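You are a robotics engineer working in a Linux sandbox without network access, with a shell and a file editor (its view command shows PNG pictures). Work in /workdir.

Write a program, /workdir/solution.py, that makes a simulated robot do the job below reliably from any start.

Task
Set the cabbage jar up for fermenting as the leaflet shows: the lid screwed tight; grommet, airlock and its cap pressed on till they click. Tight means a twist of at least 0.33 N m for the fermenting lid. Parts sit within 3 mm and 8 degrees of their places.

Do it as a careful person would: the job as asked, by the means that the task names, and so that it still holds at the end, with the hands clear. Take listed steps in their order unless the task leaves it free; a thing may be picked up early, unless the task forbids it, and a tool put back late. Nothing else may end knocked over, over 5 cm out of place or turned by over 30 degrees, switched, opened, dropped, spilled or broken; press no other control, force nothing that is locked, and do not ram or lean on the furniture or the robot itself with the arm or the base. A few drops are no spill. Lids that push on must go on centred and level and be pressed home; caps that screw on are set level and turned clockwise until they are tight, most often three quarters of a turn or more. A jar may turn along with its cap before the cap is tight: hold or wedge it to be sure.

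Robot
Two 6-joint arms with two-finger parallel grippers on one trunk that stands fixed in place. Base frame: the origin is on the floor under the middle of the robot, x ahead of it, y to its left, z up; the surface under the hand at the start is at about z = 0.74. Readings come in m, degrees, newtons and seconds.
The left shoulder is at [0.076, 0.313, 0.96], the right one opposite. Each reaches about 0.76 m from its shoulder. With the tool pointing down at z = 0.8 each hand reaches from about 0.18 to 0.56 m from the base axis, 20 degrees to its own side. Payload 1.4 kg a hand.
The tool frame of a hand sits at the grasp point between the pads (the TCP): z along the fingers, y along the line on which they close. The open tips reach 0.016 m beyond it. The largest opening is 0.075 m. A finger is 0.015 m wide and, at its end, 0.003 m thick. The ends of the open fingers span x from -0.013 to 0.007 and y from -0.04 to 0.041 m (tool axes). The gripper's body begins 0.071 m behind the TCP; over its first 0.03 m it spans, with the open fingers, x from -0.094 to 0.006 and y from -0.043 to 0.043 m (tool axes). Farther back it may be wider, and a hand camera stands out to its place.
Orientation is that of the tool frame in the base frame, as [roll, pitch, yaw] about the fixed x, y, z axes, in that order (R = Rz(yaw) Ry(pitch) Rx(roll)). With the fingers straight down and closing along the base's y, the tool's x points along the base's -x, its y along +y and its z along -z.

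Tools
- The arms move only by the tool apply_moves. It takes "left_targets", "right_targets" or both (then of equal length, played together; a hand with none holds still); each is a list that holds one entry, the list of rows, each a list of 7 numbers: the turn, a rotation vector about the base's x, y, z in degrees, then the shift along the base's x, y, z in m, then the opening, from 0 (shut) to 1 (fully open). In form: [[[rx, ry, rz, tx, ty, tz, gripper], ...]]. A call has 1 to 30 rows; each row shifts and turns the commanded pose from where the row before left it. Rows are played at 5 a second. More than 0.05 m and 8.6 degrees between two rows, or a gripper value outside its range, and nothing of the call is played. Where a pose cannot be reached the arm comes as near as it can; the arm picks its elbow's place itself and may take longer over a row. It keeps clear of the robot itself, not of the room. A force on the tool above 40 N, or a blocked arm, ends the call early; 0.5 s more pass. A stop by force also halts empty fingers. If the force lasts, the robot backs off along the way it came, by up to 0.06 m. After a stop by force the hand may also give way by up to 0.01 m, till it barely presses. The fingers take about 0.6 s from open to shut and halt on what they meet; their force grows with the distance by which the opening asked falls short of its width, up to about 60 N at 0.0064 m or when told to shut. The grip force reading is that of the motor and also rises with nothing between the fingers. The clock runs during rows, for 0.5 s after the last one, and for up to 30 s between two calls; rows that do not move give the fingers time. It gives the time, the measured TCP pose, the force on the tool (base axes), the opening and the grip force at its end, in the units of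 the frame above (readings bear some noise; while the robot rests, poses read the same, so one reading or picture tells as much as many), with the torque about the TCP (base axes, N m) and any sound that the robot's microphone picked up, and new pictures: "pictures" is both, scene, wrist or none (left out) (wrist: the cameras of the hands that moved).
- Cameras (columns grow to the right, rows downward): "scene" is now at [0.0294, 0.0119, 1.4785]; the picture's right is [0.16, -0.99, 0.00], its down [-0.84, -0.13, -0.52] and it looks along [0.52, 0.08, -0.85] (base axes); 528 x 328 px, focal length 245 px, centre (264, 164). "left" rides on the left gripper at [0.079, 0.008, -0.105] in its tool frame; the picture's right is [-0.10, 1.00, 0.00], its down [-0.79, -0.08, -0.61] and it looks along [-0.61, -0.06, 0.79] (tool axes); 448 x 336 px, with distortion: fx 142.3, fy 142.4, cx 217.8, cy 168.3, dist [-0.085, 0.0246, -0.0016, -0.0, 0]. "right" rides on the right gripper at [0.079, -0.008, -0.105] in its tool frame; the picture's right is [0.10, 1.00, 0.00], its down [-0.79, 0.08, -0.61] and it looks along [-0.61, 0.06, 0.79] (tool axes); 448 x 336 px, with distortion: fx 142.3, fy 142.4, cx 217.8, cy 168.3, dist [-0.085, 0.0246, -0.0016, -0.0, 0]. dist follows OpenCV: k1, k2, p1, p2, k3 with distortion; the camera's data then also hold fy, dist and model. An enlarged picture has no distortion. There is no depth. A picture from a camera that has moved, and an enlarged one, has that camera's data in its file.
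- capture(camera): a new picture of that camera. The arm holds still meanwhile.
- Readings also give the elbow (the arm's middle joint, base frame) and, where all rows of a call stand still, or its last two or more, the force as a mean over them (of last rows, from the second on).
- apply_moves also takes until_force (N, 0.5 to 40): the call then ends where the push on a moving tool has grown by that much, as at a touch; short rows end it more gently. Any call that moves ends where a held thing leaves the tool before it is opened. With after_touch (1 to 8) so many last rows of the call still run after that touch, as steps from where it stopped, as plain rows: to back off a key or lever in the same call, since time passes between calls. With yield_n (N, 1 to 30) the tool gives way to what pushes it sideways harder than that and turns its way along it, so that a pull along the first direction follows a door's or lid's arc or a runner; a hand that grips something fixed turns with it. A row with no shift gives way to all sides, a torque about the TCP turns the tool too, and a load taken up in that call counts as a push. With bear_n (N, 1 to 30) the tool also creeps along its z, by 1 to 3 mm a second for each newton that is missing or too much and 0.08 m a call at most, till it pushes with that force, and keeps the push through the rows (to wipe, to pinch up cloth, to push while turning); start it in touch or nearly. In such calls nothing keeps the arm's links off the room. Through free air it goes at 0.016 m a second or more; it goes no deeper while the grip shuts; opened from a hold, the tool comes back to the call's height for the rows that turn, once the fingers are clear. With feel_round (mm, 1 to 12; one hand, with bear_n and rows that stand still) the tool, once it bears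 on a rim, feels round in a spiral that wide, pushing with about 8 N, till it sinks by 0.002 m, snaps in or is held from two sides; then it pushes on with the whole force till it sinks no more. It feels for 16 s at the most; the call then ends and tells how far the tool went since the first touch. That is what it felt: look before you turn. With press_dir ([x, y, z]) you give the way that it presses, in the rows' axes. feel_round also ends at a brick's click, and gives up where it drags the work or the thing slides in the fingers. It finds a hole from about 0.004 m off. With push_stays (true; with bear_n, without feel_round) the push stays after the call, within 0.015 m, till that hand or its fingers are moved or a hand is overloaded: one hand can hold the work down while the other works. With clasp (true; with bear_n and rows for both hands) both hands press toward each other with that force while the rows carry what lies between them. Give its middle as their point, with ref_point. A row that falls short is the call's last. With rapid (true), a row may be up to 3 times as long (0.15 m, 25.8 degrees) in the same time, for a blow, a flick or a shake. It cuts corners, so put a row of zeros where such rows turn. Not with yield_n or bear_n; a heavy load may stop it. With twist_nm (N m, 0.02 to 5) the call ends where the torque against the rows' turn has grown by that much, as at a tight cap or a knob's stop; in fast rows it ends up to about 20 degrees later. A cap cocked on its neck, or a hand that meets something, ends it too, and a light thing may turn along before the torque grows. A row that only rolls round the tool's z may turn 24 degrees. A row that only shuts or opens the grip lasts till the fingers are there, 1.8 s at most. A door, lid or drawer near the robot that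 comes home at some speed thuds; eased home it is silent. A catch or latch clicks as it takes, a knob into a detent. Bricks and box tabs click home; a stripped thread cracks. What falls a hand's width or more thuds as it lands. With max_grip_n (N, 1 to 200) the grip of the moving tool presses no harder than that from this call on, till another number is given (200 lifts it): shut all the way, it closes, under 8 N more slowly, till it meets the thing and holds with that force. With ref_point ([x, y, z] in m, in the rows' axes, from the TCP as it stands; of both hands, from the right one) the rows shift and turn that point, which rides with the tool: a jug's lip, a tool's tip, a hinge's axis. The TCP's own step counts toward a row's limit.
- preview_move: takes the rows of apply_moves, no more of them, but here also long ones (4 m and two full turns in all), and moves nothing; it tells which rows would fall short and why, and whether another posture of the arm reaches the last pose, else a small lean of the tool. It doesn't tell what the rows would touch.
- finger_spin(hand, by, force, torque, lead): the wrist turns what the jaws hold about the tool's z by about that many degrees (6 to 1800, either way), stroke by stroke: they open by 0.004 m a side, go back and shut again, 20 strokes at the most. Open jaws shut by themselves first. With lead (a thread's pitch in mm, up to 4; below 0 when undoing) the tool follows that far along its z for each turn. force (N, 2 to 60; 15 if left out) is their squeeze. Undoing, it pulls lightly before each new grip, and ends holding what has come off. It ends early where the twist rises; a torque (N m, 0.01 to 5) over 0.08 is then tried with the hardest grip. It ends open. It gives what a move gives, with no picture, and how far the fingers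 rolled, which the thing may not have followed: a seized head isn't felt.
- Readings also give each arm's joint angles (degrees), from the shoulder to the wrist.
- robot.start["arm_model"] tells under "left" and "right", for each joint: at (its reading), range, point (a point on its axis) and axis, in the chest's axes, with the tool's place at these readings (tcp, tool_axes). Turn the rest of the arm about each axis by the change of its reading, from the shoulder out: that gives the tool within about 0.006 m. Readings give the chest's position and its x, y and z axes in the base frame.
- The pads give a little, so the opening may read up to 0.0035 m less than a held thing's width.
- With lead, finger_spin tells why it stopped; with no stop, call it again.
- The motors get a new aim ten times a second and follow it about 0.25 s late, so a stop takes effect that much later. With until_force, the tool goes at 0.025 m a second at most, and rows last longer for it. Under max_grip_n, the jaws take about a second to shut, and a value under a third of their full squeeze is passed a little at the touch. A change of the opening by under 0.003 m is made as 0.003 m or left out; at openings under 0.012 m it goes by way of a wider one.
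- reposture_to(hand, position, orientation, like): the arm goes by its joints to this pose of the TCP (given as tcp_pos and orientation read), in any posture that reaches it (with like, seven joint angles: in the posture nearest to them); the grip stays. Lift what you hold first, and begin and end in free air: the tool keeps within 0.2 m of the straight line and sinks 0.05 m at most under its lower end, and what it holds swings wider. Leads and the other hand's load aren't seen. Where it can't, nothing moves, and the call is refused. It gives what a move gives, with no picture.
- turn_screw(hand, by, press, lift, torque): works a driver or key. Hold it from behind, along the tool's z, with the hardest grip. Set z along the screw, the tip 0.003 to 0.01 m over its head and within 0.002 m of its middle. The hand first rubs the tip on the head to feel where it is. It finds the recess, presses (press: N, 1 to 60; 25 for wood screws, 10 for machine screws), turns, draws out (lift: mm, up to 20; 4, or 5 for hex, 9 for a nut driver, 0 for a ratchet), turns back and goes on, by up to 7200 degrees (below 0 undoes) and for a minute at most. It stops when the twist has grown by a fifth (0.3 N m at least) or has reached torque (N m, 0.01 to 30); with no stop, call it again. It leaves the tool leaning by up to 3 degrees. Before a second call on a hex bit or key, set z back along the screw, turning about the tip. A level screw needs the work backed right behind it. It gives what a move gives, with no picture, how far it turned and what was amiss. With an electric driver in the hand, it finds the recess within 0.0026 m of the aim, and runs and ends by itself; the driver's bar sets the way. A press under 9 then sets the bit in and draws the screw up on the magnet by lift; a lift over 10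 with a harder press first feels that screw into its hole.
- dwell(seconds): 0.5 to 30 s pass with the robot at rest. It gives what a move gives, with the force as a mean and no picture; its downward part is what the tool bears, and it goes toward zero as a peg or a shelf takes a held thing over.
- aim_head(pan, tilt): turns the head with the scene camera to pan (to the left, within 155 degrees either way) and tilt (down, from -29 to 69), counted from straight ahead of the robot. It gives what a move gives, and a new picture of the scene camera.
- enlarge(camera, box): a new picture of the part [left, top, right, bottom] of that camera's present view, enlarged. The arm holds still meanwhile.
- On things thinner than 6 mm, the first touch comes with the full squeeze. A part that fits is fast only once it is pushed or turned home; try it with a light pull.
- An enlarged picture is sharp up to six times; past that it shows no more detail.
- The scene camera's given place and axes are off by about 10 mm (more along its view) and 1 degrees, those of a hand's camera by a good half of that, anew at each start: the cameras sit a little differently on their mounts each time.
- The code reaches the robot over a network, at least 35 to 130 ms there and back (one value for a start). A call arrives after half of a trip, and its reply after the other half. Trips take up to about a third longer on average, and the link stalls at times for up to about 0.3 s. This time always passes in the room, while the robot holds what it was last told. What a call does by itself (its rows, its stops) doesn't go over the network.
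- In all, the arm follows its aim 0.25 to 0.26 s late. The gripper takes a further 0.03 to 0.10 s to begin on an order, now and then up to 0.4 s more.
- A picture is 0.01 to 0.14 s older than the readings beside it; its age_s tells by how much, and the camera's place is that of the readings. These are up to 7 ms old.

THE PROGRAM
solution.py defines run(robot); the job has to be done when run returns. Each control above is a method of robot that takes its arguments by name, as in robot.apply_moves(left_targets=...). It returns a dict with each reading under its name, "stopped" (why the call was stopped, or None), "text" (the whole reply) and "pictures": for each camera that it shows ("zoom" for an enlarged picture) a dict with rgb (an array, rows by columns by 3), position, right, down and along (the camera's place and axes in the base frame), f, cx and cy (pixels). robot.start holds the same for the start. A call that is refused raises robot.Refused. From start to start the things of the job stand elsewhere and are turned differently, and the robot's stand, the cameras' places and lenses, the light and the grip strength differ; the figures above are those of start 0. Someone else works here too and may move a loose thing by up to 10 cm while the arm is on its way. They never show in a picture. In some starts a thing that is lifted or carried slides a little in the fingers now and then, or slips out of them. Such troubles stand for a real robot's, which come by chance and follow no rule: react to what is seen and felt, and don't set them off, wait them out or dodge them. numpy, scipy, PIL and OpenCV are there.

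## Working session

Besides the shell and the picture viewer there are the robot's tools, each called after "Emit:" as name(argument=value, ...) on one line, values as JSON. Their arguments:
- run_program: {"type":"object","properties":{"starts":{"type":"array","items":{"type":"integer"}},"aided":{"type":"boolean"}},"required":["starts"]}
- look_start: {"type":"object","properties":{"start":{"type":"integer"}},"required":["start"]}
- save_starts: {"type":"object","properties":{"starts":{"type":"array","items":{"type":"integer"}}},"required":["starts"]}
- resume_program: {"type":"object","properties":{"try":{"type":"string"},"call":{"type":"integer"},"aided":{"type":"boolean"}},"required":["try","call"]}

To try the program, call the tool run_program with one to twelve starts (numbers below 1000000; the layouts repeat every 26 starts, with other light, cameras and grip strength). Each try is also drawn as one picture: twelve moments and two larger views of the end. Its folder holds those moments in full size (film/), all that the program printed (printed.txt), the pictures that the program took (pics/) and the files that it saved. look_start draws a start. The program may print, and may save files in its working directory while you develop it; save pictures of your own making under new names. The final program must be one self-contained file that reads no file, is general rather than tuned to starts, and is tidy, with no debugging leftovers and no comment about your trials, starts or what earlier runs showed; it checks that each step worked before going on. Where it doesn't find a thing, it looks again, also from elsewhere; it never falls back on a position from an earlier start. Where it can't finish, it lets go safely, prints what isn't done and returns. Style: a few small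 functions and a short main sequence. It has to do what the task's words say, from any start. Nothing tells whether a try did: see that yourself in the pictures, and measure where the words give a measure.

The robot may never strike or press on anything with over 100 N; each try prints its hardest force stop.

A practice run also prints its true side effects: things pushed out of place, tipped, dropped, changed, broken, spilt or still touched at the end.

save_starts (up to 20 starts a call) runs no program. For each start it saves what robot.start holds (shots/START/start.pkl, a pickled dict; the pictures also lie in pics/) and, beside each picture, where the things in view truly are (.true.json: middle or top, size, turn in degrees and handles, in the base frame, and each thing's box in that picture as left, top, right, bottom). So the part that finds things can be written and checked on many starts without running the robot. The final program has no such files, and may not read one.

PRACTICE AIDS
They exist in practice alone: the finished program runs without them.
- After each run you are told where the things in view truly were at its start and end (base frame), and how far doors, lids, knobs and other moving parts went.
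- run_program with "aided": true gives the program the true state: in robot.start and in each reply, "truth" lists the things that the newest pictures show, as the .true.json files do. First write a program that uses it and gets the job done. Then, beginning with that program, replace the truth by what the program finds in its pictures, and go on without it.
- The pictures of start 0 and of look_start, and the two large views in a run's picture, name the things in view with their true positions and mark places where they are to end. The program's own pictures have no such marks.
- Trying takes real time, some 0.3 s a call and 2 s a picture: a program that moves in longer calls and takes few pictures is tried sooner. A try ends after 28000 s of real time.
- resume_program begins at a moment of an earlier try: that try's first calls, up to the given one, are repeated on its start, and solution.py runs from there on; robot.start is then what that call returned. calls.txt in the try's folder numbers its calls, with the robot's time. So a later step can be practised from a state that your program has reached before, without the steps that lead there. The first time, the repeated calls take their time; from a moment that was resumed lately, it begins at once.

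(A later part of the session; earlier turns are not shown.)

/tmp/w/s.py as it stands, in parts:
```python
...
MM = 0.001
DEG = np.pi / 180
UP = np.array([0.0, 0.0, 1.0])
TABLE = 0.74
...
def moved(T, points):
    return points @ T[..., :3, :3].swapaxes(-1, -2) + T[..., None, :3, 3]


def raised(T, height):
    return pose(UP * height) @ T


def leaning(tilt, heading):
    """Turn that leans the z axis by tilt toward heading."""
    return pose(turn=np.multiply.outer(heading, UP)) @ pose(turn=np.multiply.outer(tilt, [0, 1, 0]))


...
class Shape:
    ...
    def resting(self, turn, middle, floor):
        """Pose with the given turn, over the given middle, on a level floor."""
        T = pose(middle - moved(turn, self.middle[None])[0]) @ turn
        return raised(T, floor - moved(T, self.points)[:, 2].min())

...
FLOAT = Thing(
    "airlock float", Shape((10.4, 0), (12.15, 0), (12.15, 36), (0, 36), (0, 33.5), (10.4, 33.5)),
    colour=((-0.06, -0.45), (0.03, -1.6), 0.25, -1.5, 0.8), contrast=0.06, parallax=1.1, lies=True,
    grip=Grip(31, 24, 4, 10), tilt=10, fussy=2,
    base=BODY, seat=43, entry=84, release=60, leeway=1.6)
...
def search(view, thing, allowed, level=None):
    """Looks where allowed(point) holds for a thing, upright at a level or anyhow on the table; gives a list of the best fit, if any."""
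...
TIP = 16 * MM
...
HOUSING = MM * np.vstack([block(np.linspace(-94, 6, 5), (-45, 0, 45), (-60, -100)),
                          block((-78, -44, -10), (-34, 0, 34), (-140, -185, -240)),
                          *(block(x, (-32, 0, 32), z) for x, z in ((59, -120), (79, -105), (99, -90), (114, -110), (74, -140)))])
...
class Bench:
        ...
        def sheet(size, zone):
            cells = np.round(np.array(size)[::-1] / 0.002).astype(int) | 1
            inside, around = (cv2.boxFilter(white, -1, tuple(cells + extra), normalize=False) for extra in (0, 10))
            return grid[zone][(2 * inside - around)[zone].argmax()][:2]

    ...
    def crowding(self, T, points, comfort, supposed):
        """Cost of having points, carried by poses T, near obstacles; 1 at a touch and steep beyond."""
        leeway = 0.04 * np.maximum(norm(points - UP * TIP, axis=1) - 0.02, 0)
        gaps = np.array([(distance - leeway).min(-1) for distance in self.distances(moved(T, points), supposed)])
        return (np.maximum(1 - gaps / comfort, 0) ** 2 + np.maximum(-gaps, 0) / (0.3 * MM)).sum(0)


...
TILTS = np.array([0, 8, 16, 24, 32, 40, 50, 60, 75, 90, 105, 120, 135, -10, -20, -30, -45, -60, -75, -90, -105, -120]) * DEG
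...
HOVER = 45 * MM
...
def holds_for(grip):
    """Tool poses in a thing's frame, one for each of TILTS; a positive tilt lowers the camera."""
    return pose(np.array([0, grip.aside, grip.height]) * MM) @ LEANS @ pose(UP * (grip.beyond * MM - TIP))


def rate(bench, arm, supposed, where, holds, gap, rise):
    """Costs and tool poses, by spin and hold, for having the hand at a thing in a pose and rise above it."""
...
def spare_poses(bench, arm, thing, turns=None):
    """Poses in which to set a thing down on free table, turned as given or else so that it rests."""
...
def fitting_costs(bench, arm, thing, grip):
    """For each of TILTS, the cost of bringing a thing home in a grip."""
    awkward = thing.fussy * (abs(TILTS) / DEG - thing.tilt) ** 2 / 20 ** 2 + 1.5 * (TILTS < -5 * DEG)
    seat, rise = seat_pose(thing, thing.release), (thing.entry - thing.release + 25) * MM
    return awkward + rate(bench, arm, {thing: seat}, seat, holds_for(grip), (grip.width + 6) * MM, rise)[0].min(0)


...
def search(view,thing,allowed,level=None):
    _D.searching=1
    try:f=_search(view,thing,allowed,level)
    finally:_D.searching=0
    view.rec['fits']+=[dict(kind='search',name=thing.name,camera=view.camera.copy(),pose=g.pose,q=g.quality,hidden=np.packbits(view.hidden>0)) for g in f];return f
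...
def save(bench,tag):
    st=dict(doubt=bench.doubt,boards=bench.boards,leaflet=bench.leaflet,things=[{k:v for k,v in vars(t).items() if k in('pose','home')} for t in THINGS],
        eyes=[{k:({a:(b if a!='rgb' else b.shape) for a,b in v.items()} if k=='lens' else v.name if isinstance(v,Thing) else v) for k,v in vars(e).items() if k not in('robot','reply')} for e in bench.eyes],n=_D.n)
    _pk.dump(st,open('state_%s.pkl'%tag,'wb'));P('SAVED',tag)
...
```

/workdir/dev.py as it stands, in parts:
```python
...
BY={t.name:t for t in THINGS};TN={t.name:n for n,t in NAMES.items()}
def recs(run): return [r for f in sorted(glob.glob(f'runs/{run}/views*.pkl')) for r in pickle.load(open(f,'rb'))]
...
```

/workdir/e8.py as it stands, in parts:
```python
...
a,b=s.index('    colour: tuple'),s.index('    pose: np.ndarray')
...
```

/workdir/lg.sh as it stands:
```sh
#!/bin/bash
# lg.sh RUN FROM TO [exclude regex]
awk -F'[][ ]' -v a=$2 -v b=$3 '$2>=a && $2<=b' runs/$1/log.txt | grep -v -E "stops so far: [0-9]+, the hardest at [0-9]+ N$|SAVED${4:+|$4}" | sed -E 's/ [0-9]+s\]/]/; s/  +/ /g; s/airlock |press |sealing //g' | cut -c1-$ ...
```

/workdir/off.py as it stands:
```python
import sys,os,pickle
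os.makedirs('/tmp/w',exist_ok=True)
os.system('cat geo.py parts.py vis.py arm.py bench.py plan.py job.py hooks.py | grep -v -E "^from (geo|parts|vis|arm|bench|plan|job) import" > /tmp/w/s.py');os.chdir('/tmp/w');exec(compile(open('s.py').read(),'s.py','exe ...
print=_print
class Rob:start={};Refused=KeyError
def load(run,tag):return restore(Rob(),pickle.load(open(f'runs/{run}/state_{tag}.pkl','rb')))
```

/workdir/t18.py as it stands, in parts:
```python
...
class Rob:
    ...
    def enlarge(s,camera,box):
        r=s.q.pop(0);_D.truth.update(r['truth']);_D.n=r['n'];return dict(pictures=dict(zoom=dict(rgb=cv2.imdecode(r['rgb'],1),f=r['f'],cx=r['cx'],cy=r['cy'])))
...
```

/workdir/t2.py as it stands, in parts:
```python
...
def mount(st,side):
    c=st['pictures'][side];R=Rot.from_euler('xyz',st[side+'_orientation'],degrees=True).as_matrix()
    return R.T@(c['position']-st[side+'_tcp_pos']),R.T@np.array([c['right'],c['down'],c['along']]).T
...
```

View /workdir/pics/a.png

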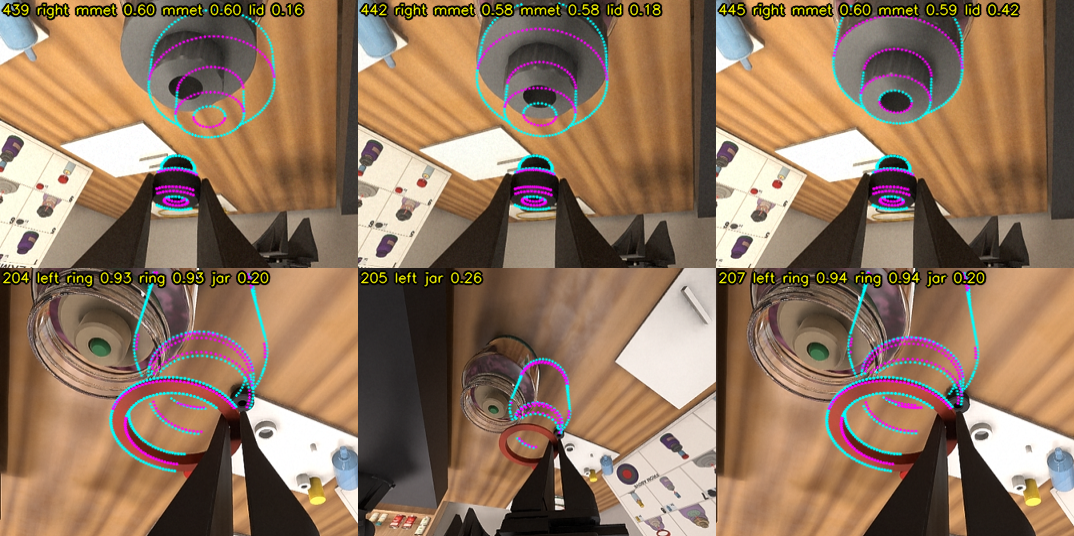

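```bash
cd /workdir && cat > t34.py <<'E'
from off import *
free,hit=pickle.load(open('/tmp/fh.pkl','rb'))
FT,HT=(np.array([T for q,T in s]) for s in(free,hit))
F=moved(FT,HOUSING).reshape(-1,3)
ys=np.arange(-0.42,0.12,0.04);print('   ',' '.join('%4d'%(y*1000+20) for y in ys))
for z in np.arange(0.74,1.3,0.06):
    print('%.2f'%z,' '.join('%4d'%(1000*F[(abs(F[:,2]-z-0.03)<0.03)&(abs(F[:,1]-y-0.02)<0.02),0].min(initial=0.999)) for y in ys))
H=moved(HT,HOUSING)
for h,(q,T) in list(zip(H,hit))[::6]:
    i=h[:,0].argmin();print((h[i]*1000).round().astype(int),(HOUSING[i]*1000).round().astype(int),(q/DEG).round().astype(int))
E
python t34.py
```

```text
    -400 -360 -320 -280 -240 -200 -160 -120  -80  -40    0   39   79  119
0.74  131  166  193  196  195  157  132  160  156  180  171  172  174  249
0.80  139  122  107   96   93   68  121  102   92  103  112  109  175  196
0.86   97   81   88   78   84   45   54   50   62   56   51   62  107  115
0.92   76   58   60   67   73   54   64   53   54   41   44   40   53   67
0.98   73   50   55   63   45   22   48   50   49   20   13   25   71   83
1.04   49   34   47   -6   29   45    0  -22  -27  -33   24   25   43   39
1.10   57   30   -2   -8   -9    5    0   -6  -12  -15  -12  -13   64   62
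1.16   40   25   10   19   34   17   39   33   28   35   34   34   83  204
1.22   91   55   40   76   79   65   56   67   82   63  103  105  127  999
1.28  325  299  999  154  193  197  240  213  168  140  217  999  999  999
[ 51 -34 967] [ -78   34 -240] [ 74  15 139   5 132 -65]
[  96 -236  951] [ 114   32 -110] [ 15 -24 146  36  78   3]
[ 145 -258  839] [ 114   32 -110] [ 39  -1 155   2  74 -25]
[ 166 -184  902] [ -94   45 -100] [ 25  -4 154  28  87 -79]
[177   5 876] [   6   45 -100] [ 65  39 101  40  90 -21]
[ 169 -103  851] [-94  45 -60] [ 50  52 101  78  95 -89]
[ 166 -131 1021] [ -78   34 -240] [ 45   7 148  13  89 -65]
[113 120 892] [ -78   34 -240] [ 72  58  87  79 129 -24]
[ 113 -221  980] [ -94   45 -100] [ 52   0 139  78 122 -89]
[  29 -352 1046] [ -78  -34 -240] [-33 -67 164  55  53 110]
[125 -80 969] [ -78   34 -240] [ 62  22 141 -14  96 -83]
[ 148 -195 1064] [ -78   34 -240] [ 34 -17 157  26  84 -62]
[  70 -442 1060] [ -78  -34 -240] [-56 -15 151  64  56  88]
[105  92 973] [ -78   34 -240] [ 72  37 105  55 124 -19]
[ 38 -86 996] [ -78   34 -240] [ 72  -6 153  19 137 -37]
[ 36  50 983] [ -78   34 -240] [ 80  23 120  17 141 -45]
[ 100 -278  949] [ 114  -32 -110] [  2 -19 146  40  86  17]
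[108 138 999] [ -78  -34 -240] [  74   44   86   77  118 -109]
[ 85 -32 987] [ -10   34 -240] [ 69  24 126  42 132  -6]
[  74 -403 1090] [ -78  -34 -240] [-38 -40 152  62  58  80]
[ 148 -124  816] [ 114  -32 -110] [ 19  21 162 -38  79  64]
[135 -17 896] [ 114  -32 -110] [ 41  13 147  12  84 104]
[ 172 -192  943] [ 114  -32 -110] [-10  27 149  23  54  57]
[ 118 -284  897] [ 114  -32 -110] [-35  25 148  23  61  19]
[ 128 -168  788] [ 114   32 -110] [ 36  20 159 -45  50   2]
[ 166 -471 1021] [ -78  -34 -240] [-38   2 148  38  69  58]
```

```bash
cd /workdir && cat > t35.py <<'E'
from off import *
b=load('037_start24','float');th=FLOAT;arm=b.arms[1];grip=th.grip
print(TILTS/DEG)
print('fit ',fitting_costs(b,arm,th,grip).clip(0,99))
for mid,ax in (((0.302,-0.178,0.752),(0,-1,0)),((0.3,-0.24,0.752),(0,-1,0)),((0.33,-0.24,0.752),(-0.7,-0.7,0)),((0.33,-0.24,0.752),(0,1,0)),((0.33,-0.24,0.752),(0.7,0.7,0)),((0.3,-0.24,0.752),(1,0,0))):
    th.pose=th.shape.resting(leaning(np.pi/2,np.arctan2(ax[1],ax[0])),np.array(mid),TABLE)
    pick, grasps = rate(b, arm, {}, th.pose, holds_for(grip), grip.gap, HOVER)
    line_of_sight = np.linspace(arm.mount[:3, 3], UP * TIP, 8)[:-2]
    los=np.minimum(3 * b.crowding(raised(grasps, 10 * MM), line_of_sight, 20 * MM, {th: None}), 6)
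    s=[5,6,7,8,9,16,17,18,19]
    print(mid,ax,pick.min(0).clip(0,99)[s],(pick+los).min(0).clip(0,99)[s])
sp=spare_poses(b,arm,th)[0];print(sp[:3,3],rate(b, arm, {th:sp}, sp, holds_for(grip), grip.gap, HOVER)[0].min(0).clip(0,99))
E
python t35.py
```

```text
[   0.0    8.0   16.0   24.0   32.0   40.0   50.0   60.0   75.0   90.0  105.0  120.0  135.0  -10.0  -20.0  -30.0  -45.0  -60.0  -75.0  -90.0 -105.0 -120.0]
fit  [99.0 99.0  1.6  2.3  3.8  6.0  9.6 14.8 24.6 41.0 99.0 99.0 99.0 99.0 14.0  6.5 10.6 18.6 28.8 99.0 99.0 99.0]
(0.302, -0.178, 0.752) (0, -1, 0) [99.0 27.1  2.0  1.8  1.7  2.5  1.9  1.3  0.5] [99.0 27.1  2.0  1.8  1.7  2.5  1.9  1.3  0.5]
(0.3, -0.24, 0.752) (0, -1, 0) [99.0 26.3  1.1  1.6  1.4  2.7  2.1  1.6  1.2] [99.0 26.3  1.1  1.6  1.4  2.7  2.1  1.6  1.2]
(0.33, -0.24, 0.752) (-0.7, -0.7, 0) [99.0 99.0 83.0 34.6 99.0  5.6  3.0  1.3  0.3] [99.0 99.0 83.0 34.6 99.0  5.6  3.0  1.3  0.3]
(0.33, -0.24, 0.752) (0, 1, 0) [99.0 67.1  0.7  0.6  0.6 99.0  3.1  1.6  1.1] [99.0 67.1  0.7  0.6  0.6 99.0  3.1  1.6  1.1]
(0.33, -0.24, 0.752) (0.7, 0.7, 0) [99.0 26.3  0.5  0.3  0.3 99.0 99.0 99.0 99.0] [99.0 26.3  0.5  0.3  0.3 99.0 99.0 99.0 99.0]
(0.3, -0.24, 0.752) (1, 0, 0) [99.0 26.1  0.4  0.3  0.3 99.0 99.0 79.0 99.0] [99.0 26.1  0.4  0.3  0.3 99.0 99.0 79.0 99.0]
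[ 0.3 -0.2  0.7] [ 0.2  0.3  0.8  1.1  1.3  1.6  2.4 52.1 99.0 99.0 99.0 99.0 99.0  0.2  0.2  0.3  1.2 99.0 99.0 99.0 99.0 99.0]
```

```bash
cd /workdir && ls runs/036_start22/pics | sed -n '300,308p'; cat runs/036_start22/pics/$(ls runs/036_start22/pics | grep -v true | grep json | sed -n 100p) | cut -c1-400; echo; cat runs/036_start22/pics/$(ls runs/036_start22/pics | grep true | sed -n 100p) | tr -d ' \n' | cut -c1-500; cat sheet.py
```

```text
540_zoom.png
545_zoom.json
545_zoom.png
548_zoom.json
548_zoom.png
550_zoom.json
550_zoom.png
555_zoom.json
555_zoom.png
{"position": [0.1768, -0.0007, 1.0578], "right": [0.1381, 0.9901, 0.0248], "down": [0.7912, -0.1253, 0.5986], "along": [0.5957, -0.0631, -0.8007], "f": 463.7, "cx": 214.5, "cy": 300.2, "age_s": 0.037}

import sys,glob
from PIL import Image, ImageDraw
def sheet(fs,out,n=2,scale=1,crop=None):
    ims=[Image.open(f).convert('RGB') for f in fs]
    if crop: ims=[m.crop(crop) for m in ims]
    if scale!=1: ims=[m.resize((int(m.width*scale),int(m.height*scale)),Image.LANCZOS) for m in ims]
    w=max(m.width for m in ims);h=max(m.height for m in ims)
    S=Image.new('RGB',(w*n,h*((len(ims)+n-1)//n)))
    for i,m in enumerate(ims):
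        S.paste(m,(i%n*w,i//n*h))
        ImageDraw.Draw(S).text((i%n*w+2,i//n*h+2),'/'.join(fs[i].split('/')[-3::2])[-30:],fill=(255,255,0))
    S.save(out)
if __name__=='__main__':
    sheet(sys.argv[4:],sys.argv[1],int(sys.argv[2]),float(sys.argv[3]))cat: runs/036_start22/pics/: Is a directory
```

```bash
cd /workdir && cat > pl.py <<'E'
import sys,glob,json,numpy as np
run,lo,hi=sys.argv[1],int(sys.argv[2]),int(sys.argv[3]);out=[]
for f in sorted(glob.glob(f'runs/{run}/pics/*_zoom.json'),key=lambda f:int(f.split('/')[-1].split('_')[0])):
    n=int(f.split('/')[-1].split('_')[0]);c=json.load(open(f));p=c['position']
    if lo<=n<=hi and p[2]<1.4:out.append((n,f,p))
if len(sys.argv)>4:
    from sheet import sheet
    sheet([f[:-4]+'png' for n,f,p in out],'pics/a.png',int(sys.argv[4]),float(sys.argv[5]))
print(' '.join('%d:%d,%d'%(n,p[0]*100,p[2]*100) for n,f,p in out))
E
python pl.py 036_start22 430 640
```

```text
431:45,88 443:45,91 445:21,106 447:21,103 451:21,103 458:22,102 479:24,92 482:23,91 484:23,89 490:23,91 492:17,107 494:17,105 499:17,104 503:17,103 512:17,108 515:17,109 517:17,106 535:50,89 538:55,83 540:55,80 545:55,82 548:26,113 550:25,111 555:26,110 562:27,108 572:19,110 575:20,110 577:20,107 602:37,91 605:34,90 607:34,87 613:35,90 615:21,113 619:21,110 622:21,110 626:21,108
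```

```bash
cd /workdir && python pl.py 036_start22 445 517 4 0.6
```

```text
445:21,106 447:21,103 451:21,103 458:22,102 479:24,92 482:23,91 484:23,89 490:23,91 492:17,107 494:17,105 499:17,104 503:17,103 512:17,108 515:17,109 517:17,106
```

View /workdir/pics/a.png

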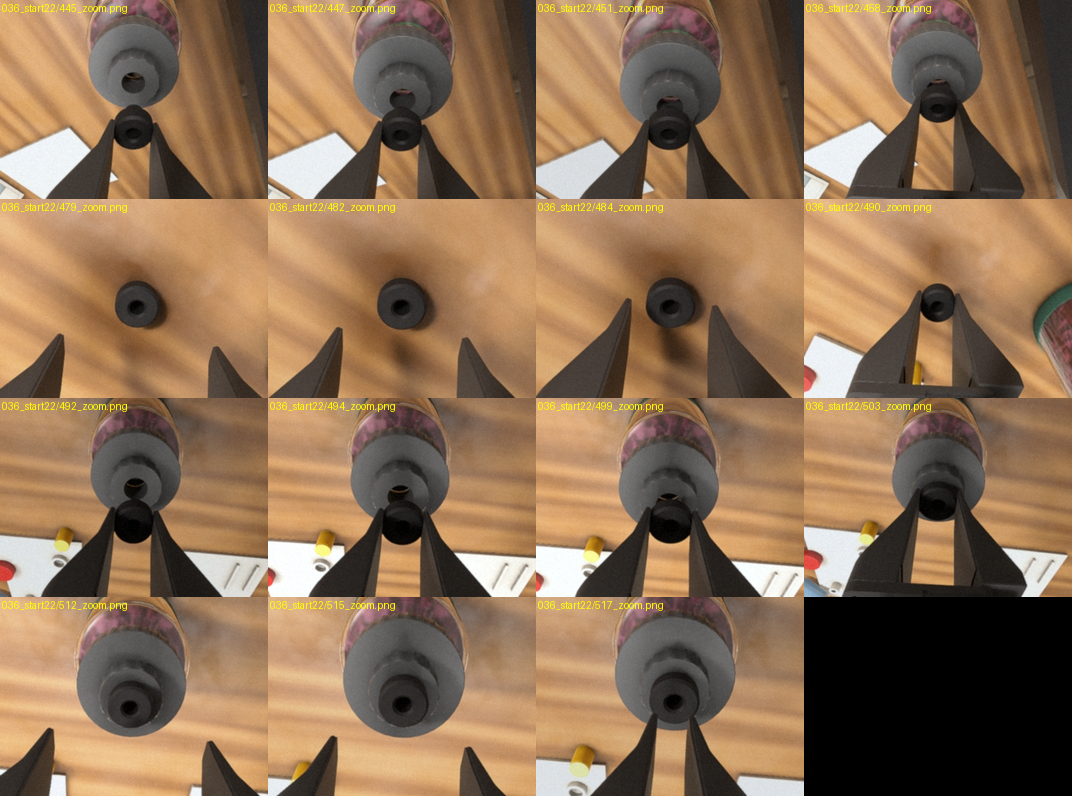

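```bash
cd /workdir && cat t20.py; for r in runs/035_* runs/037_*; do echo $r $(grep -E "sight grommet.*TRUE" $r/log.txt | tail -1 | sed -E 's/moved.*deg//; s/  +/ /g; s/sight grommet//') $(grep -c "feel" $r/log.txt); done; grep -h -i "feel" runs/037_*/log.txt | cut -c1-250 | head
```

```text
import re,glob,sys,numpy as np
from collections import defaultdict
np.set_printoptions(precision=1,suppress=True,floatmode='fixed')
base={'disc':0,'weight':0,'ring':0,'lid':0,'grommet':128.3,'body':154,'float':157.8,'cap':157.8}
S=defaultdict(list);num=r'[-\d. ]+'
for run in sys.argv[1:]:
  for f in sorted(glob.glob(f'runs/{run}/log.txt')):
    side='left'
    for l in open(f):
        if m:=re.search(r'grasp (left|right)',l):side=m[1]
        if m:=re.search(rf'sight (?:\w+ )?(\w+) q .* off \[({num})\] TRUE rel \[({num})\] foot (\d+)',l):
            o=np.array(m[2].split(),float);t=np.r_[np.array(m[3].split(),float),float(m[4])-base[m[1]]];e=o-t
            if abs(e).max()<10:
                a=np.radians(-58 if side=='left' else 58);S[m[1]].append([e[0]*np.cos(a)+e[1]*np.sin(a),-e[0]*np.sin(a)+e[1]*np.cos(a),e[2]])
                if m[1]=='grommet':S['g',f[5:15]].append(S[m[1]][-1])
for k,v in S.items():print(k,len(v),'out side up: mean',np.mean(v,0),'sd',np.std(v,0),*([np.array(v)[:9,2]] if k[0]=='g' and k!='grommet' else []))
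runs/035_start0 [392 683s] q 0.93 0.94 0.72 tilt 1.2 off [ 0.3 0.6 39.7] TRUE rel [1.0 1.0] foot 168 tilt 2 0
runs/035_start1 [376 657s] q 0.80 0.80 0.65 tilt 1.1 off [ 0.2 0.7 40.5] TRUE rel [0.0 1.0] foot 169 tilt 2 0
runs/035_start10 [489 871s] q 0.93 0.95 0.89 tilt 1.3 off [ 0.4 0.5 41.8] TRUE rel [0.0 0.0] foot 169 tilt 2 0
runs/035_start11 [513 950s] q 0.84 0.86 0.77 tilt 0.3 off [ 0.5 -0.6 43.4] TRUE rel [1.0 0.0] foot 171 tilt 1 0
runs/035_start13 [356 698s] q 0.86 0.87 0.74 tilt 1.2 off [-0.2 -0.6 43.2] TRUE rel [0.0 0.0] foot 171 tilt 1 0
runs/035_start15 [357 682s] q 0.84 0.84 0.66 tilt 1.7 off [ 0.4 1.2 41.0] TRUE rel [1.0 3.0] foot 167 tilt 3 0
runs/035_start34 [439 846s] q 0.77 0.79 0.66 tilt 1.2 off [-2.4 -0.3 44.4] TRUE rel [-1.0 1.0] foot 171 tilt 2 0
runs/035_start4 [510 982s] q 0.83 0.86 0.72 tilt 0.6 off [ 0.3 4.0 41.9] TRUE rel [0.0 4.0] foot 170 tilt 0 0
runs/035_start40 [479 866s] q 0.85 0.85 0.72 tilt 1.2 off [-0.0 -0.0 40.5] TRUE rel [0.0 0.0] foot 168 tilt 2 0
runs/035_start9 [410 712s] q 0.83 0.83 0.73 tilt 0.6 off [ 0.2 -0.9 40.2] TRUE rel [1.0 1.0] foot 167 tilt 1 0
runs/037_start16 [491 968s] q 0.87 0.87 0.74 tilt 0.6 off [-0.0 1.0 40.8] TRUE rel [0.0 2.0] foot 167 tilt 1 0
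runs/037_start17 [360 680s] q 0.83 0.80 0.70 tilt 2.6 off [ 1.2 3.6 38.8] TRUE rel [1.0 3.0] foot 167 tilt 2 0
runs/037_start18 [367 691s] q 0.85 0.85 0.58 tilt 1.0 off [ 0.9 2.0 40.5] TRUE rel [1.0 2.0] foot 170 tilt 2 0
runs/037_start21 [389 719s] q 0.85 0.85 0.66 tilt 1.4 off [ 1.3 1.3 40.2] TRUE rel [1.0 2.0] foot 168 tilt 2 0
runs/037_start24 [386 824s] q 0.82 0.81 0.80 tilt 1.4 off [ 0.9 -2.4 41.1] TRUE rel [ 1.0 -3.0] foot 170 tilt 1 0
runs/037_start25 [535 989s] q 0.85 0.88 0.82 tilt 2.3 off [-0.3 0.7 42.8] TRUE rel [0.0 0.0] foot 171 tilt 3 0
```

```bash
cd /workdir && python t20.py '035_*' '037_*' | grep -v "^('g'"; sed -n '445,462p' runs/036_start22/calls.txt | tr '\n' ';'; echo; for n in 445 447 451 458 492 494 499 503; do cut -c1-140 runs/036_start22/pics/${n}_zoom.json | sed -E 's/"right.*"along"//'; done; grep -h ">>" runs/03[457]_*/log.txt | grep -v -E "so far|heard" | sed -E 's/^[^>]*>>//; s/[0-9.]+/#/g; s/left|right/S/' | cut -c1-150 | sort | uniq -c | sort -rn | head
```

```text
disc 48 out side up: mean [1.5 0.9 1.6] sd [1.5 0.8 1.4]
weight 48 out side up: mean [-0.1  0.4  0.5] sd [1.3 0.9 1.1]
ring 57 out side up: mean [ 0.7 -0.1  0.2] sd [1.0 0.8 1.0]
lid 66 out side up: mean [ 1.9 -0.1  0.4] sd [1.3 1.0 1.1]
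grommet 54 out side up: mean [ 0.7 -0.2 -1.2] sd [1.8 1.0 2.2]
body 51 out side up: mean [ 2.0 -0.5 -1.5] sd [1.2 1.3 1.9]
float 45 out side up: mean [ 1.3  0.1 -0.9] sd [1.1 0.6 0.8]
cap 45 out side up: mean [-0.7  0.1  0.2] sd [1.1 0.5 1.0]
445 822.7 s enlarge;446 827.3 s apply_moves;447 827.3 s enlarge;448 829.3 s apply_moves;449 829.4 s enlarge;450 831.1 s apply_moves;451 832.3 s apply_moves;452 833.4 s apply_moves;453 833.5 s enlarge;454 834.9 s apply_moves;455 836.0 s apply_moves;456 838.0 s apply_moves;457 838.1 s enlarge;458 840.2 s apply_moves;459 841.0 s reposture_to;460 843.0 s apply_moves;461 845.1 s apply_moves;462 846.9 s apply_moves;
{"position": [0.2157, -0.112, 1.0633], : [0.3088, 0.6734, -0.6
{"position": [0.2164, -0.1152, 1.0363], : [0.3201, 0.6934, -0.
{"position": [0.2174, -0.112, 1.0302], : [0.3117, 0.6755, -0.66
{"position": [0.2287, -0.1139, 1.0253], : [0.249, 0.6894, -0.680
{"position": [0.1725, -0.0401, 1.0702], : [0.606, 0.1161, -0.78
{"position": [0.172, -0.0418, 1.0505], : [0.6264, 0.1422, -0.76
{"position": [0.1738, -0.041, 1.0454], : [0.6007, 0.1278, -0.7892
{"position": [0.1772, -0.0399, 1.034], : [0.5785, 0.1168, -0.80
     36  apply_moves stopped in row # (S hand): the torque grew by the amount asked; the commanded pose is now the measured one
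     27  apply_moves stopped in row # (S hand): the held thing left the tool; the commanded pose is now the measured one
     20  apply_moves stopped in row # (S hand): it sank and bears again, or is held from two sides; the commanded pose is now the measured one
      1  reposture_to stopped (S hand): the held thing left the tool; the commanded pose is now the measured one
```

```bash
cd /workdir && cat > t36.py <<'E'
import re,glob,sys,json,numpy as np
from collections import defaultdict
np.set_printoptions(precision=1,suppress=True,floatmode='fixed',linewidth=200)
from dev import recs
base={'disc':0,'weight':0,'ring':0,'lid':0,'grommet':128.3,'body':154,'float':157.8,'cap':157.8}
S=defaultdict(list);num=r'[-\d. ]+'
for run in sys.argv[1:]:
  for f in sorted(glob.glob(f'runs/{run}/log.txt')):
    R={r['n']:r for r in recs(f.split('/')[1])};seq=[]
    for l in open(f):
        if m:=re.search(rf'\[(\d+) .*sight (?:\w+ )?(\w+) q .* off \[({num})\] TRUE rel \[({num})\] foot (\d+)',l):
            o=np.array(m[3].split(),float);t=np.r_[np.array(m[4].split(),float),float(m[5])-base[m[2]]];r=R[int(m[1])]
            fit=max([g for g in r['fits'] if g['name'].endswith(m[2])][:2],key=lambda g:g['q'])
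            from dev import BY
            o[:2]+=fit['pose'][:2,2]*BY[fit['name']].shape.middle[2]*1000
            e=o-t;d=np.array(r['truth']['cabbage jar']['centre'][:2])-r['camera'][:2,3];d/=np.linalg.norm(d)
            seq.append((m[2],[e[:2]@d,e[1]*d[0]-e[0]*d[1],e[2]]))
        if ('let go' in l or '!!' in l) and seq:
            if len(seq)>=3:S[seq[-1][0]].append(seq[-1][1])
            seq=[]
for k,v in S.items():print(k,len(v),'out side up: median',np.median(v,0),'mean',np.mean(v,0),'sd',np.std(v,0))
E
python t36.py '034_*' '035_*' '037_*'
```

```text
disc 24 out side up: median [1.48 0.61 1.60] mean [1.55 0.70 1.57] sd [1.19 0.61 1.35]
weight 24 out side up: median [ 0.48  0.58 -0.15] mean [0.33 0.49 0.10] sd [0.89 0.84 1.16]
ring 30 out side up: median [ 1.05 -0.00 -0.05] mean [-0.49 -2.95  0.25] sd [ 7.51 10.99  1.22]
lid 31 out side up: median [ 2.04 -0.10  0.70] mean [ 1.88 -0.13  0.50] sd [1.08 1.10 1.01]
grommet 27 out side up: median [-0.71  0.10  0.50] mean [-0.63 -0.11  0.32] sd [1.08 0.70 1.79]
body 27 out side up: median [ 0.88 -0.13 -0.80] mean [ 1.45 -0.14 -1.79] sd [5.54 1.44 3.00]
float 20 out side up: median [ 0.96 -0.02 -0.85] mean [ 0.98  0.12 -0.88] sd [0.89 0.49 0.84]
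cap 20 out side up: median [-0.43  0.14 -0.15] mean [-0.45  0.08 -0.27] sd [1.00 0.62 0.88]
```

```bash
cd /workdir && for r in runs/03[457]_*; do grep -A3 "it sank" $r/log.txt | grep -E "let go|!!|sight" | grep -E "let go|!!" | sed -E "s/^/${r#runs/} /; s/ +/ /g" | cut -c1-100; done; echo; W=150 ./lg.sh 037_start25 535 600 "see scene"; python pl.py 036_start18 100 260
```

```text
034_start12 [468 775s] let go airlock body [2.3 0.3 6.5] TRUE rel [-1.0 0.0] foot 160 tilt 2
034_start14 [450 779s] let go grommet [-1.3 0.2 28.8] TRUE rel [ 0.0 -1.0] foot 157 tilt 7
034_start2 [275 448s] let go lid [ 0.0 -2.5 135.7] TRUE rel [-1.0 1.0] foot 136 tilt 3
034_start2 [398 673s] let go grommet [-0.6 -1.0 27.6] TRUE rel [0.0 1.0] foot 156 tilt 2
035_start0 [233 391s] !! lid: the lid goes in askew
035_start10 [502 894s] let go grommet [-1.8 0.8 28.3] TRUE rel [0.0 0.0] foot 156 tilt 4
035_start11 [256 443s] let go lid [ 1.1 -1.3 134.8] TRUE rel [0.0 0.0] foot 135 tilt 0
035_start11 [523 969s] let go grommet [-1.2 -0.4 28.4] TRUE rel [0.0 0.0] foot 156 tilt 4
035_start13 [362 718s] let go grommet [-1.3 0.4 29.2] TRUE rel [0.0 0.0] foot 157 tilt 6
035_start15 [366 710s] let go grommet [-1.1 -1.2 29.0] TRUE rel [0.0 0.0] foot 156 tilt 3
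035_start34 [448 871s] let go grommet [-2.0 -1.6 28.1] TRUE rel [0.0 0.0] foot 155 tilt 2
035_start34 [832 1578s] let go airlock cap [-0.5 -0.0 74.2] TRUE rel [1.0 0.0] foot 232 tilt 2
035_start4 [97 188s] let go press disc [ -0.1 -0.5 102.3] TRUE rel [-2.0 3.0] foot 103 tilt 7
035_start40 [302 538s] let go lid [ -1.7 0.2 136.3] TRUE rel [-3.0 5.0] foot 138 tilt 10
035_start9 [699 1183s] let go airlock cap [-1.6 1.5 73.4] TRUE rel [0.0 1.0] foot 232 tilt 0
037_start16 [249 487s] let go sealing ring [ 1.6 -1.8 138.4] TRUE rel [1.0 1.0] foot 137 tilt 1
037_start16 [295 579s] let go lid [ -0.1 -2.8 138.6] TRUE rel [ 2.0 -4.0] foot 138 tilt 10
037_start17 [368 702s] let go grommet [-0.8 -0.9 26.9] TRUE rel [ 0.0 -1.0] foot 156 tilt 2
037_start18 [254 467s] let go lid [ 3.0 2.3 135.0] TRUE rel [0.0 0.0] foot 135 tilt 0
037_start21 [485 943s] let go airlock body [0.6 0.4 5.0] TRUE rel [-1.0 3.0] foot 160 tilt 2
037_start24 [393 837s] let go grommet [-1.1 1.0 26.1] TRUE rel [0.0 0.0] foot 154 tilt 0

[535] see right lid q 0.82 step 0.8 err [ 0.9 4.1 -0.2] tilt 0.0/0
[535] sight grommet q 0.85 0.88 0.82 moved [ 1.1 0.1 -1.7] 0.8 deg tilt 2.3 off [-0.3 0.7 42.8] TRUE rel [0.0 0.0] foot 171 tilt 3
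[538] push 0 f [-0.7, -0.5, 3.0] t [-0.02, -0.02, 0.01] z 182.8 q5 1 gap 27.0
[539] sight grommet q 0.92 0.91 moved [ 0.2 -0.0 -0.2] 0.2 deg tilt 0.8
[540] push 0 f [-1.2, -1.6, 4.3] t [-0.02, -0.08, 0.01] z 182.8 q5 1 gap 27.0
[540] let go grommet [-0.3 -0.6 27.8] TRUE rel [0.0 0.0] foot 155 tilt 0
[548] see right grommet q 0.90 step 0.9 err [-0.4 3.4 0.8] tilt 0.5/0
[548] see right lid q 0.76 step 0.3 err [ 0.6 4.1 -0.2] tilt 0.0/0
[548] seated grommet 0.5 [-0.0 -0.5 27.9] tilt 0.5 TRUE rel [1.0 0.0] foot 155 tilt 0
[551] see right grommet q 0.87 step 0.6 err [0.1 3.6 1.3] tilt 0.5/0
[553] see right grommet q 0.92 step 0.4 err [-0.0 3.3 1.5] tilt 0.6/0
[555] push 2 f [-0.5, 0.2, 4.0] t [-0.03, 0.01, 0.01] z 191.2 q5 -1 gap 14.9
[556] push 11 f [-0.5, -0.6, 5.3] t [-0.01, 0.0, 0.01] z 191.1 q5 -1 gap 14.9
[557] push 20 f [-0.4, -1.2, 19.1] t [0.02, -0.03, -0.03] z 190.1 q5 -1 gap 14.9
[558] push 29 f [-0.7, 0.0, 22.5] t [0.0, -0.03, 0.0] z 189.8 q5 -1 gap 14.9
[559] push 38 f [0.0, -0.1, 26.3] t [-0.1, -0.05, -0.01] z 185.3 q5 -1 gap 14.9
[560] push 47 f [0.7, -0.7, 33.6] t [-0.01, -0.07, -0.02] z 185.0 q5 -1 gap 14.9
[561] !! grommet: the grommet does not click
[567] see left grommet q 0.83 step 1.1 err [0.5 4.2 1.6] tilt 0.6/0
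[567] see left lid q 0.80 step 1.7 err [ 1.2 3.5 -0.2] tilt 0.0/0
[567] seated grommet 1.1 [-0.8 0.8 28.5] tilt 0.6 TRUE rel [0.0 0.0] foot 155 tilt 0
[570] see left grommet q 0.86 step 0.3 err [0.5 4.4 1.8] tilt 0.5/0
[572] see left grommet q 0.87 step 0.2 err [0.4 4.5 2.0] tilt 0.3/0
[576] push 2 f [0.1, 0.4, 5.7] t [0.07, 0.05, 0.02] z 191.3 q5 15 gap 14.9
[577] push 11 f [0.4, 0.3, 6.3] t [0.01, 0.07, -0.02] z 191.0 q5 15 gap 14.9
[578] push 20 f [-1.3, -0.1, 17.4] t [0.03, 0.04, 0.01] z 189.2 q5 15 gap 14.9
[579] push 29 f [0.3, -0.4, 22.3] t [0.02, 0.07, 0.0] z 188.2 q5 15 gap 14.9
[580] push 38 f [0.6, -0.4, 27.5] t [0.03, 0.08, -0.03] z 183.0 q5 15 gap 14.9
[581] push 47 f [0.9, -1.1, 34.3] t [-0.02, 0.11, 0.01] z 182.0 q5 15 gap 14.9
[582] !! grommet: the grommet does not click
[587] see left grommet q 0.79 step 0.0 err [0.4 4.6 2.0] tilt 0.6/0
[587] see left lid q 0.82 step 0.6 err [ 1.8 3.9 -0.3] tilt 0.0/0
[587] seated grommet 1.6 [-1.5 0.7 29.0] tilt 0.5 TRUE rel [0.0 0.0] foot 155 tilt 0
[590] see left grommet q 0.86 step 0.0 err [0.4 4.7 2.1] tilt 0.6/0
[592] see left grommet q 0.89 step 0.1 err [0.4 4.6 2.1] tilt 0.7/0
[595] push 2 f [-0.4, 0.8, 5.0] t [-0.01, -0.04, 0.0] z 191.0 q5 56 gap 14.6
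[596] push 11 f [-1.5, 2.1, 4.5] t [-0.06, -0.01, 0.01] z 190.6 q5 56 gap 14.6
[597] push 20 f [-0.3, 0.8, 14.1] t [-0.04, 0.0, -0.05] z 189.4 q5 56 gap 14.6
[598] >> apply_moves heard: snap
[598] push 29 f [-2.2, 0.5, 21.8] t [-0.22, 0.03, 0.03] z 187.3 q5 56 gap 14.6
[599] ## body disc [0.0 1.0] foot 100 tilt 0 weight [0.0 1.0] foot 104 tilt 0 jar [0.243, -0.012, 0.811]
122:22,104 136:33,94 140:35,91 142:35,88 146:35,91 149:21,102 151:23,100 153:23,99 160:24,95 176:23,103 190:44,93 194:43,90 196:43,88 205:43,91 207:20,102 211:21,100 214:21,99 248:46,93 253:23,103 256:20,103 258:20,100
```

```bash
cd /workdir && python pl.py 036_start18 260 500; python - <<'E'
from sheet import sheet
sheet([f'runs/036_start18/pics/{n}_zoom.png' for n in (176,205,207,211,214,248,253,256,258)],'pics/a.png',5,0.5)
E
sed -n '214,240p' runs/036_start18/calls.txt | sed 's/apply_moves/mv/' | tr '\n' ';'
```

```text
264:19,106 269:29,101 276:19,106 279:28,103 281:28,100 290:19,107 293:16,103 298:20,107 304:36,103 306:37,101 314:23,106 320:35,104 328:23,106 339:47,95 343:20,104 348:37,102 350:37,100 363:23,104 374:48,95 378:20,104 383:22,100 388:20,105 392:29,103 399:21,105 410:48,95 414:19,103 417:16,101 422:19,106 434:48,95 438:24,103 441:22,101 446:19,105 458:48,95 461:22,102 464:25,106 470:33,103 482:48,96 485:21,103 488:38,101 489:38,101 490:38,101 491:38,101 495:55,95
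214 364.3 s reposture_to;215 370.1 s mv;216 370.2 s enlarge;217 377.2 s mv;218 378.0 s reposture_to;219 383.8 s mv;220 383.9 s enlarge;221 385.7 s reposture_to;222 388.2 s mv;223 388.3 s enlarge;224 390.1 s mv;225 390.2 s enlarge;226 392.2 s mv;227 394.0 s mv;228 396.2 s mv;229 397.3 s reposture_to;230 400.8 s mv;231 400.9 s enlarge;232 408.0 s mv;233 408.9 s reposture_to;234 414.8 s mv;235 414.9 s enlarge;236 417.1 s mv;237 419.0 s mv;238 425.7 s mv;239 426.5 s reposture_to;240 432.6 s mv;
```

View /workdir/pics/a.png

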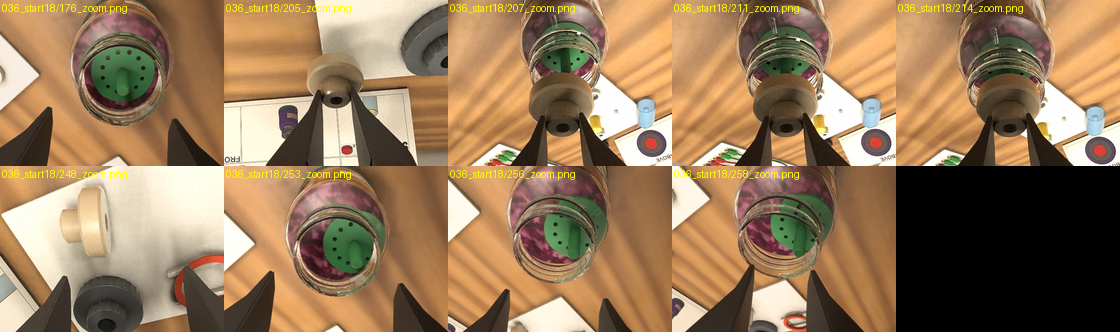

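```bash
cd /workdir && python - <<'E'
import glob
L=[l.split() for l in open('runs/036_start18/calls.txt') if l[0].isdigit()]
P=sorted(int(f.split('/')[-1].split('_')[0]) for f in glob.glob('runs/036_start18/pics/*_zoom.png'))
E=[int(l[0]) for l in L if l[3]=='enlarge'];m=dict(zip(P,E));print(len(P),len(E),m[207],m[214],m[248])
print('; '.join(' '.join([l[0],l[1],l[3][:5]]) for l in L[m[207]-1:m[214]+24]))
E
ls runs/036_start18/film
```

```text
166 166 178 185 216
178 301.5 enlar; 179 303.6 apply; 180 304.9 apply; 181 306.1 apply; 182 306.2 enlar; 183 307.9 apply; 184 309.1 apply; 185 309.2 enlar; 186 310.8 apply; 187 312.0 apply; 188 313.2 apply; 189 314.4 apply; 190 316.5 apply; 191 327.3 apply; 192 328.1 repos; 193 330.1 apply; 194 331.4 apply; 195 332.7 apply; 196 333.9 apply; 197 334.8 repos; 198 337.0 apply; 199 342.1 apply; 200 344.2 apply; 201 346.0 apply; 202 346.9 repos; 203 348.9 apply; 204 351.3 apply; 205 353.1 apply; 206 358.4 apply; 207 359.5 aim_h; 208 359.7 enlar; 209 359.8 enlar
00_0s.png
01_58s.png
02_89s.png
03_148s.png
04_223s.png
05_297s.png
06_460s.png
07_583s.png
08_693s.png
09_796s.png
10_846s.png
11_978s.png
```

```bash
cd /workdir && cat > exp/peek.py <<'E'
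def run(robot):
    from PIL import Image
    for c in ('left','right'):
        r=robot.enlarge(camera=c,box=[140,110,308,236]);Image.fromarray(r['pictures']['zoom']['rgb']).save(c+'.png')
        print(c,[(t['name'][-5:],t['centre'],t['tilt']) for t in r.get('truth',[]) if t['centre'][2]>0.8 and 'leaf' not in t['name']])
    print(robot.start['stopped'])
E
cp exp/peek.py solution.py
```

```text
(no output)
```

Emit:
resume_program(try="036_start18", call=190, aided=true)

```text
start 18: the program ran to its end; ended at 317 s after 2 calls; force stops 0; side effects: kraut weight is still touched; picture: runs/039_start18/film.png
truly, at the start (base frame, m): cabbage jar middle [0.482, 0.045, 0.811], turned -90.0 degrees; press disc middle [0.457, 0.167, 0.768], turned 142.0 degrees; stoneware weight middle [0.55, 0.146, 0.764], turned 24.0 degrees; sealing ring middle [0.447, 0.26, 0.76], turned -90.0 degrees; airlock float middle [0.508, -0.134, 0.766], turned -87.0 degrees; fermenting lid middle [0.552, 0.26, 0.766], turned -90.0 degrees; rubber grommet middle [0.619, -0.191, 0.751], turned 178.0 degrees; airlock body middle [0.572, -0.046, 0.766], turned 158.0 degrees; airlock cap middle [0.428, -0.16, 0.756], turned 2.0 degrees; black hose plug middle [0.438, 0.533, 0.756], turned -37.0 degrees; black hose plug middle [0.438, 0.571, 0.756], turned 36.0 degrees; yellow hose plug middle [0.438, 0.609, 0.756], turned -13.0 degrees; airlock board middle [0.502, -0.12, 0.753], turned -90.0 degrees; yellow hose plug middle [0.438, 0.647, 0.756], turned 13.0 degrees; green hose plug middle [0.438, -0.413, 0.756], turned 10.0 degrees; black hose middle [0.542, 0.552, 0.753]
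truly, at the end (base frame, m): cabbage jar middle [0.287, -0.013, 0.811], turned -83.0 degrees; press disc middle [0.287, -0.011, 0.86], turned 97.0 degrees; stoneware weight middle [0.29, -0.013, 0.897], turned -19.0 degrees; sealing ring middle [0.447, 0.26, 0.76], turned -90.0 degrees; airlock float middle [0.508, -0.134, 0.766], turned -87.0 degrees; rubber grommet middle [0.619, -0.191, 0.751], turned 178.0 degrees; airlock body middle [0.572, -0.046, 0.766], turned 158.0 degrees; airlock cap middle [0.428, -0.16, 0.756], turned 2.0 degrees; green hose plug middle [0.438, -0.413, 0.756], turned 10.0 degrees; green hose plug middle [0.438, -0.451, 0.756], turned -15.0 degrees; red hose plug middle [0.438, -0.491, 0.756], turned 5.0 degrees; red hose plug middle [0.438, -0.529, 0.756], turned -19.0 degrees; airlock board middle [0.502, -0.12, 0.753], turned -90.0 degrees; long hose board middle [0.552, -0.51, 0.744], turned -90.0 degrees; green hose middle [0.576, -0.431, 0.752]; red hose middle [0.576, -0.511, 0.752]
left [('e jar', [0.287, -0.013, 0.811], 0), (' disc', [0.287, -0.011, 0.86], 0), ('eight', [0.29, -0.013, 0.897], 2)]
right [('e jar', [0.287, -0.013, 0.811], 0), (' disc', [0.287, -0.011, 0.86], 0), ('eight', [0.29, -0.013, 0.897], 2)]
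None
```

Emit:
resume_program(try="036_start18", call=191, aided=true)

```text
start 18: the program ran to its end; ended at 328 s after 2 calls; force stops 0; side effects: kraut weight is still touched; picture: runs/040_start18/film.png
truly, at the start (base frame, m): cabbage jar middle [0.482, 0.045, 0.811], turned -90.0 degrees; press disc middle [0.457, 0.167, 0.768], turned 142.0 degrees; stoneware weight middle [0.55, 0.146, 0.764], turned 24.0 degrees; sealing ring middle [0.447, 0.26, 0.76], turned -90.0 degrees; airlock float middle [0.508, -0.134, 0.766], turned -87.0 degrees; fermenting lid middle [0.552, 0.26, 0.766], turned -90.0 degrees; rubber grommet middle [0.619, -0.191, 0.751], turned 178.0 degrees; airlock body middle [0.572, -0.046, 0.766], turned 158.0 degrees; airlock cap middle [0.428, -0.16, 0.756], turned 2.0 degrees; black hose plug middle [0.438, 0.533, 0.756], turned -37.0 degrees; black hose plug middle [0.438, 0.571, 0.756], turned 36.0 degrees; yellow hose plug middle [0.438, 0.609, 0.756], turned -13.0 degrees; airlock board middle [0.502, -0.12, 0.753], turned -90.0 degrees; yellow hose plug middle [0.438, 0.647, 0.756], turned 13.0 degrees; green hose plug middle [0.438, -0.413, 0.756], turned 10.0 degrees; black hose middle [0.542, 0.552, 0.753]
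truly, at the end (base frame, m): cabbage jar middle [0.287, -0.013, 0.811], turned -83.0 degrees; press disc middle [0.281, -0.006, 0.86], turned 97.0 degrees; stoneware weight middle [0.289, -0.011, 0.89], turned -7.0 degrees; sealing ring middle [0.447, 0.26, 0.76], turned -90.0 degrees; airlock float middle [0.508, -0.134, 0.766], turned -87.0 degrees; fermenting lid middle [0.552, 0.26, 0.766], turned -90.0 degrees; rubber grommet middle [0.619, -0.191, 0.751], turned 178.0 degrees; airlock body middle [0.572, -0.046, 0.766], turned 158.0 degrees; airlock cap middle [0.428, -0.16, 0.756], turned 2.0 degrees; green hose plug middle [0.438, -0.413, 0.756], turned 10.0 degrees; green hose plug middle [0.438, -0.451, 0.756], turned -15.0 degrees; red hose plug middle [0.438, -0.491, 0.756], turned 5.0 degrees; red hose plug middle [0.438, -0.529, 0.756], turned -19.0 degrees; airlock board middle [0.502, -0.12, 0.753], turned -90.0 degrees; long hose board middle [0.552, -0.51, 0.744], turned -90.0 degrees; green hose middle [0.576, -0.431, 0.752]
left [('e jar', [0.287, -0.013, 0.811], 0), (' disc', [0.281, -0.006, 0.86], 0), ('eight', [0.289, -0.011, 0.89], 32)]
right [('e jar', [0.287, -0.013, 0.811], 0), (' disc', [0.281, -0.006, 0.86], 0), ('eight', [0.289, -0.011, 0.89], 32)]
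stopped in row 5 (left hand): it sank and bears again, or is held from two sides; the commanded pose is now the measured one
```

```bash
cd /workdir && cp sol_036.py solution.py; for r in 17 20; do sed -n '25,62p' runs/036_start$r/calls.txt | awk '{printf "%s %s %s; ",$1,$2,substr($4,1,3)}'; echo; done; python - <<'E'
import re,glob,numpy as np
from collections import defaultdict
S=defaultdict(list)
for f in glob.glob('runs/03[457]_*/log.txt'):
    cur=None
    for l in open(f):
        if m:=re.search(r'let go (?:\w+ )?(disc|weight|float)',l):cur=m[1]
        if '##' in l or 'sight' in l:cur=None
        if cur and (m:=re.search(rf'see (left|right) (?:\w+ )?{cur} q ([\d.]+)',l)):S[cur].append(float(m[2]))
for k,v in S.items():print(k,len(v),np.sort(v)[:12],np.median(v))
E
```

```text
25 48.4 rep; 26 54.0 app; 27 54.1 enl; 28 55.6 rep; 29 58.2 app; 30 58.3 enl; 31 60.4 app; 32 60.5 enl; 33 62.2 app; 34 63.4 app; 35 65.3 app; 36 67.5 app; 37 72.1 app; 38 74.1 app; 39 74.9 rep; 40 75.7 rep; 41 77.6 app; 42 79.8 app; 43 81.6 app; 44 87.8 app; 45 88.8 aim; 46 89.0 enl; 47 89.1 enl; 48 89.2 enl; 49 89.3 enl; 50 89.4 enl; 51 89.5 enl; 52 100.5 rep; 53 106.5 app; 54 106.5 enl; 55 108.6 app; 56 110.4 app; 57 116.4 app; 58 117.4 aim; 59 117.5 enl; 60 117.6 enl; 61 117.7 enl; 62 117.8 enl; 
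25 50.3 rep; 26 56.6 app; 27 56.7 enl; 28 58.4 rep; 29 60.6 app; 30 60.6 enl; 31 62.4 app; 32 62.5 enl; 33 64.4 app; 34 65.5 app; 35 66.7 app; 36 67.8 app; 37 69.2 app; 38 70.4 app; 39 71.6 app; 40 72.8 app; 41 74.0 app; 42 75.2 app; 43 76.4 app; 44 77.5 app; 45 79.5 app; 46 81.7 app; 47 85.9 app; 48 88.0 app; 49 88.8 rep; 50 89.6 rep; 51 91.8 app; 52 94.0 app; 53 95.7 app; 54 101.1 app; 55 102.2 aim; 56 102.3 enl; 57 102.4 enl; 58 102.5 enl; 59 102.6 enl; 60 102.7 enl; 61 102.8 enl; 62 104.7 rep; 
disc 33 [0.58 0.59 0.66 0.67 0.69 0.7  0.71 0.73 0.75 0.75 0.76 0.77] 0.77
weight 33 [0.55 0.56 0.61 0.61 0.65 0.65 0.66 0.71 0.71 0.73 0.73 0.74] 0.77
float 65 [0.69 0.74 0.75 0.75 0.76 0.77 0.78 0.78 0.79 0.79 0.79 0.8 ] 0.85
```

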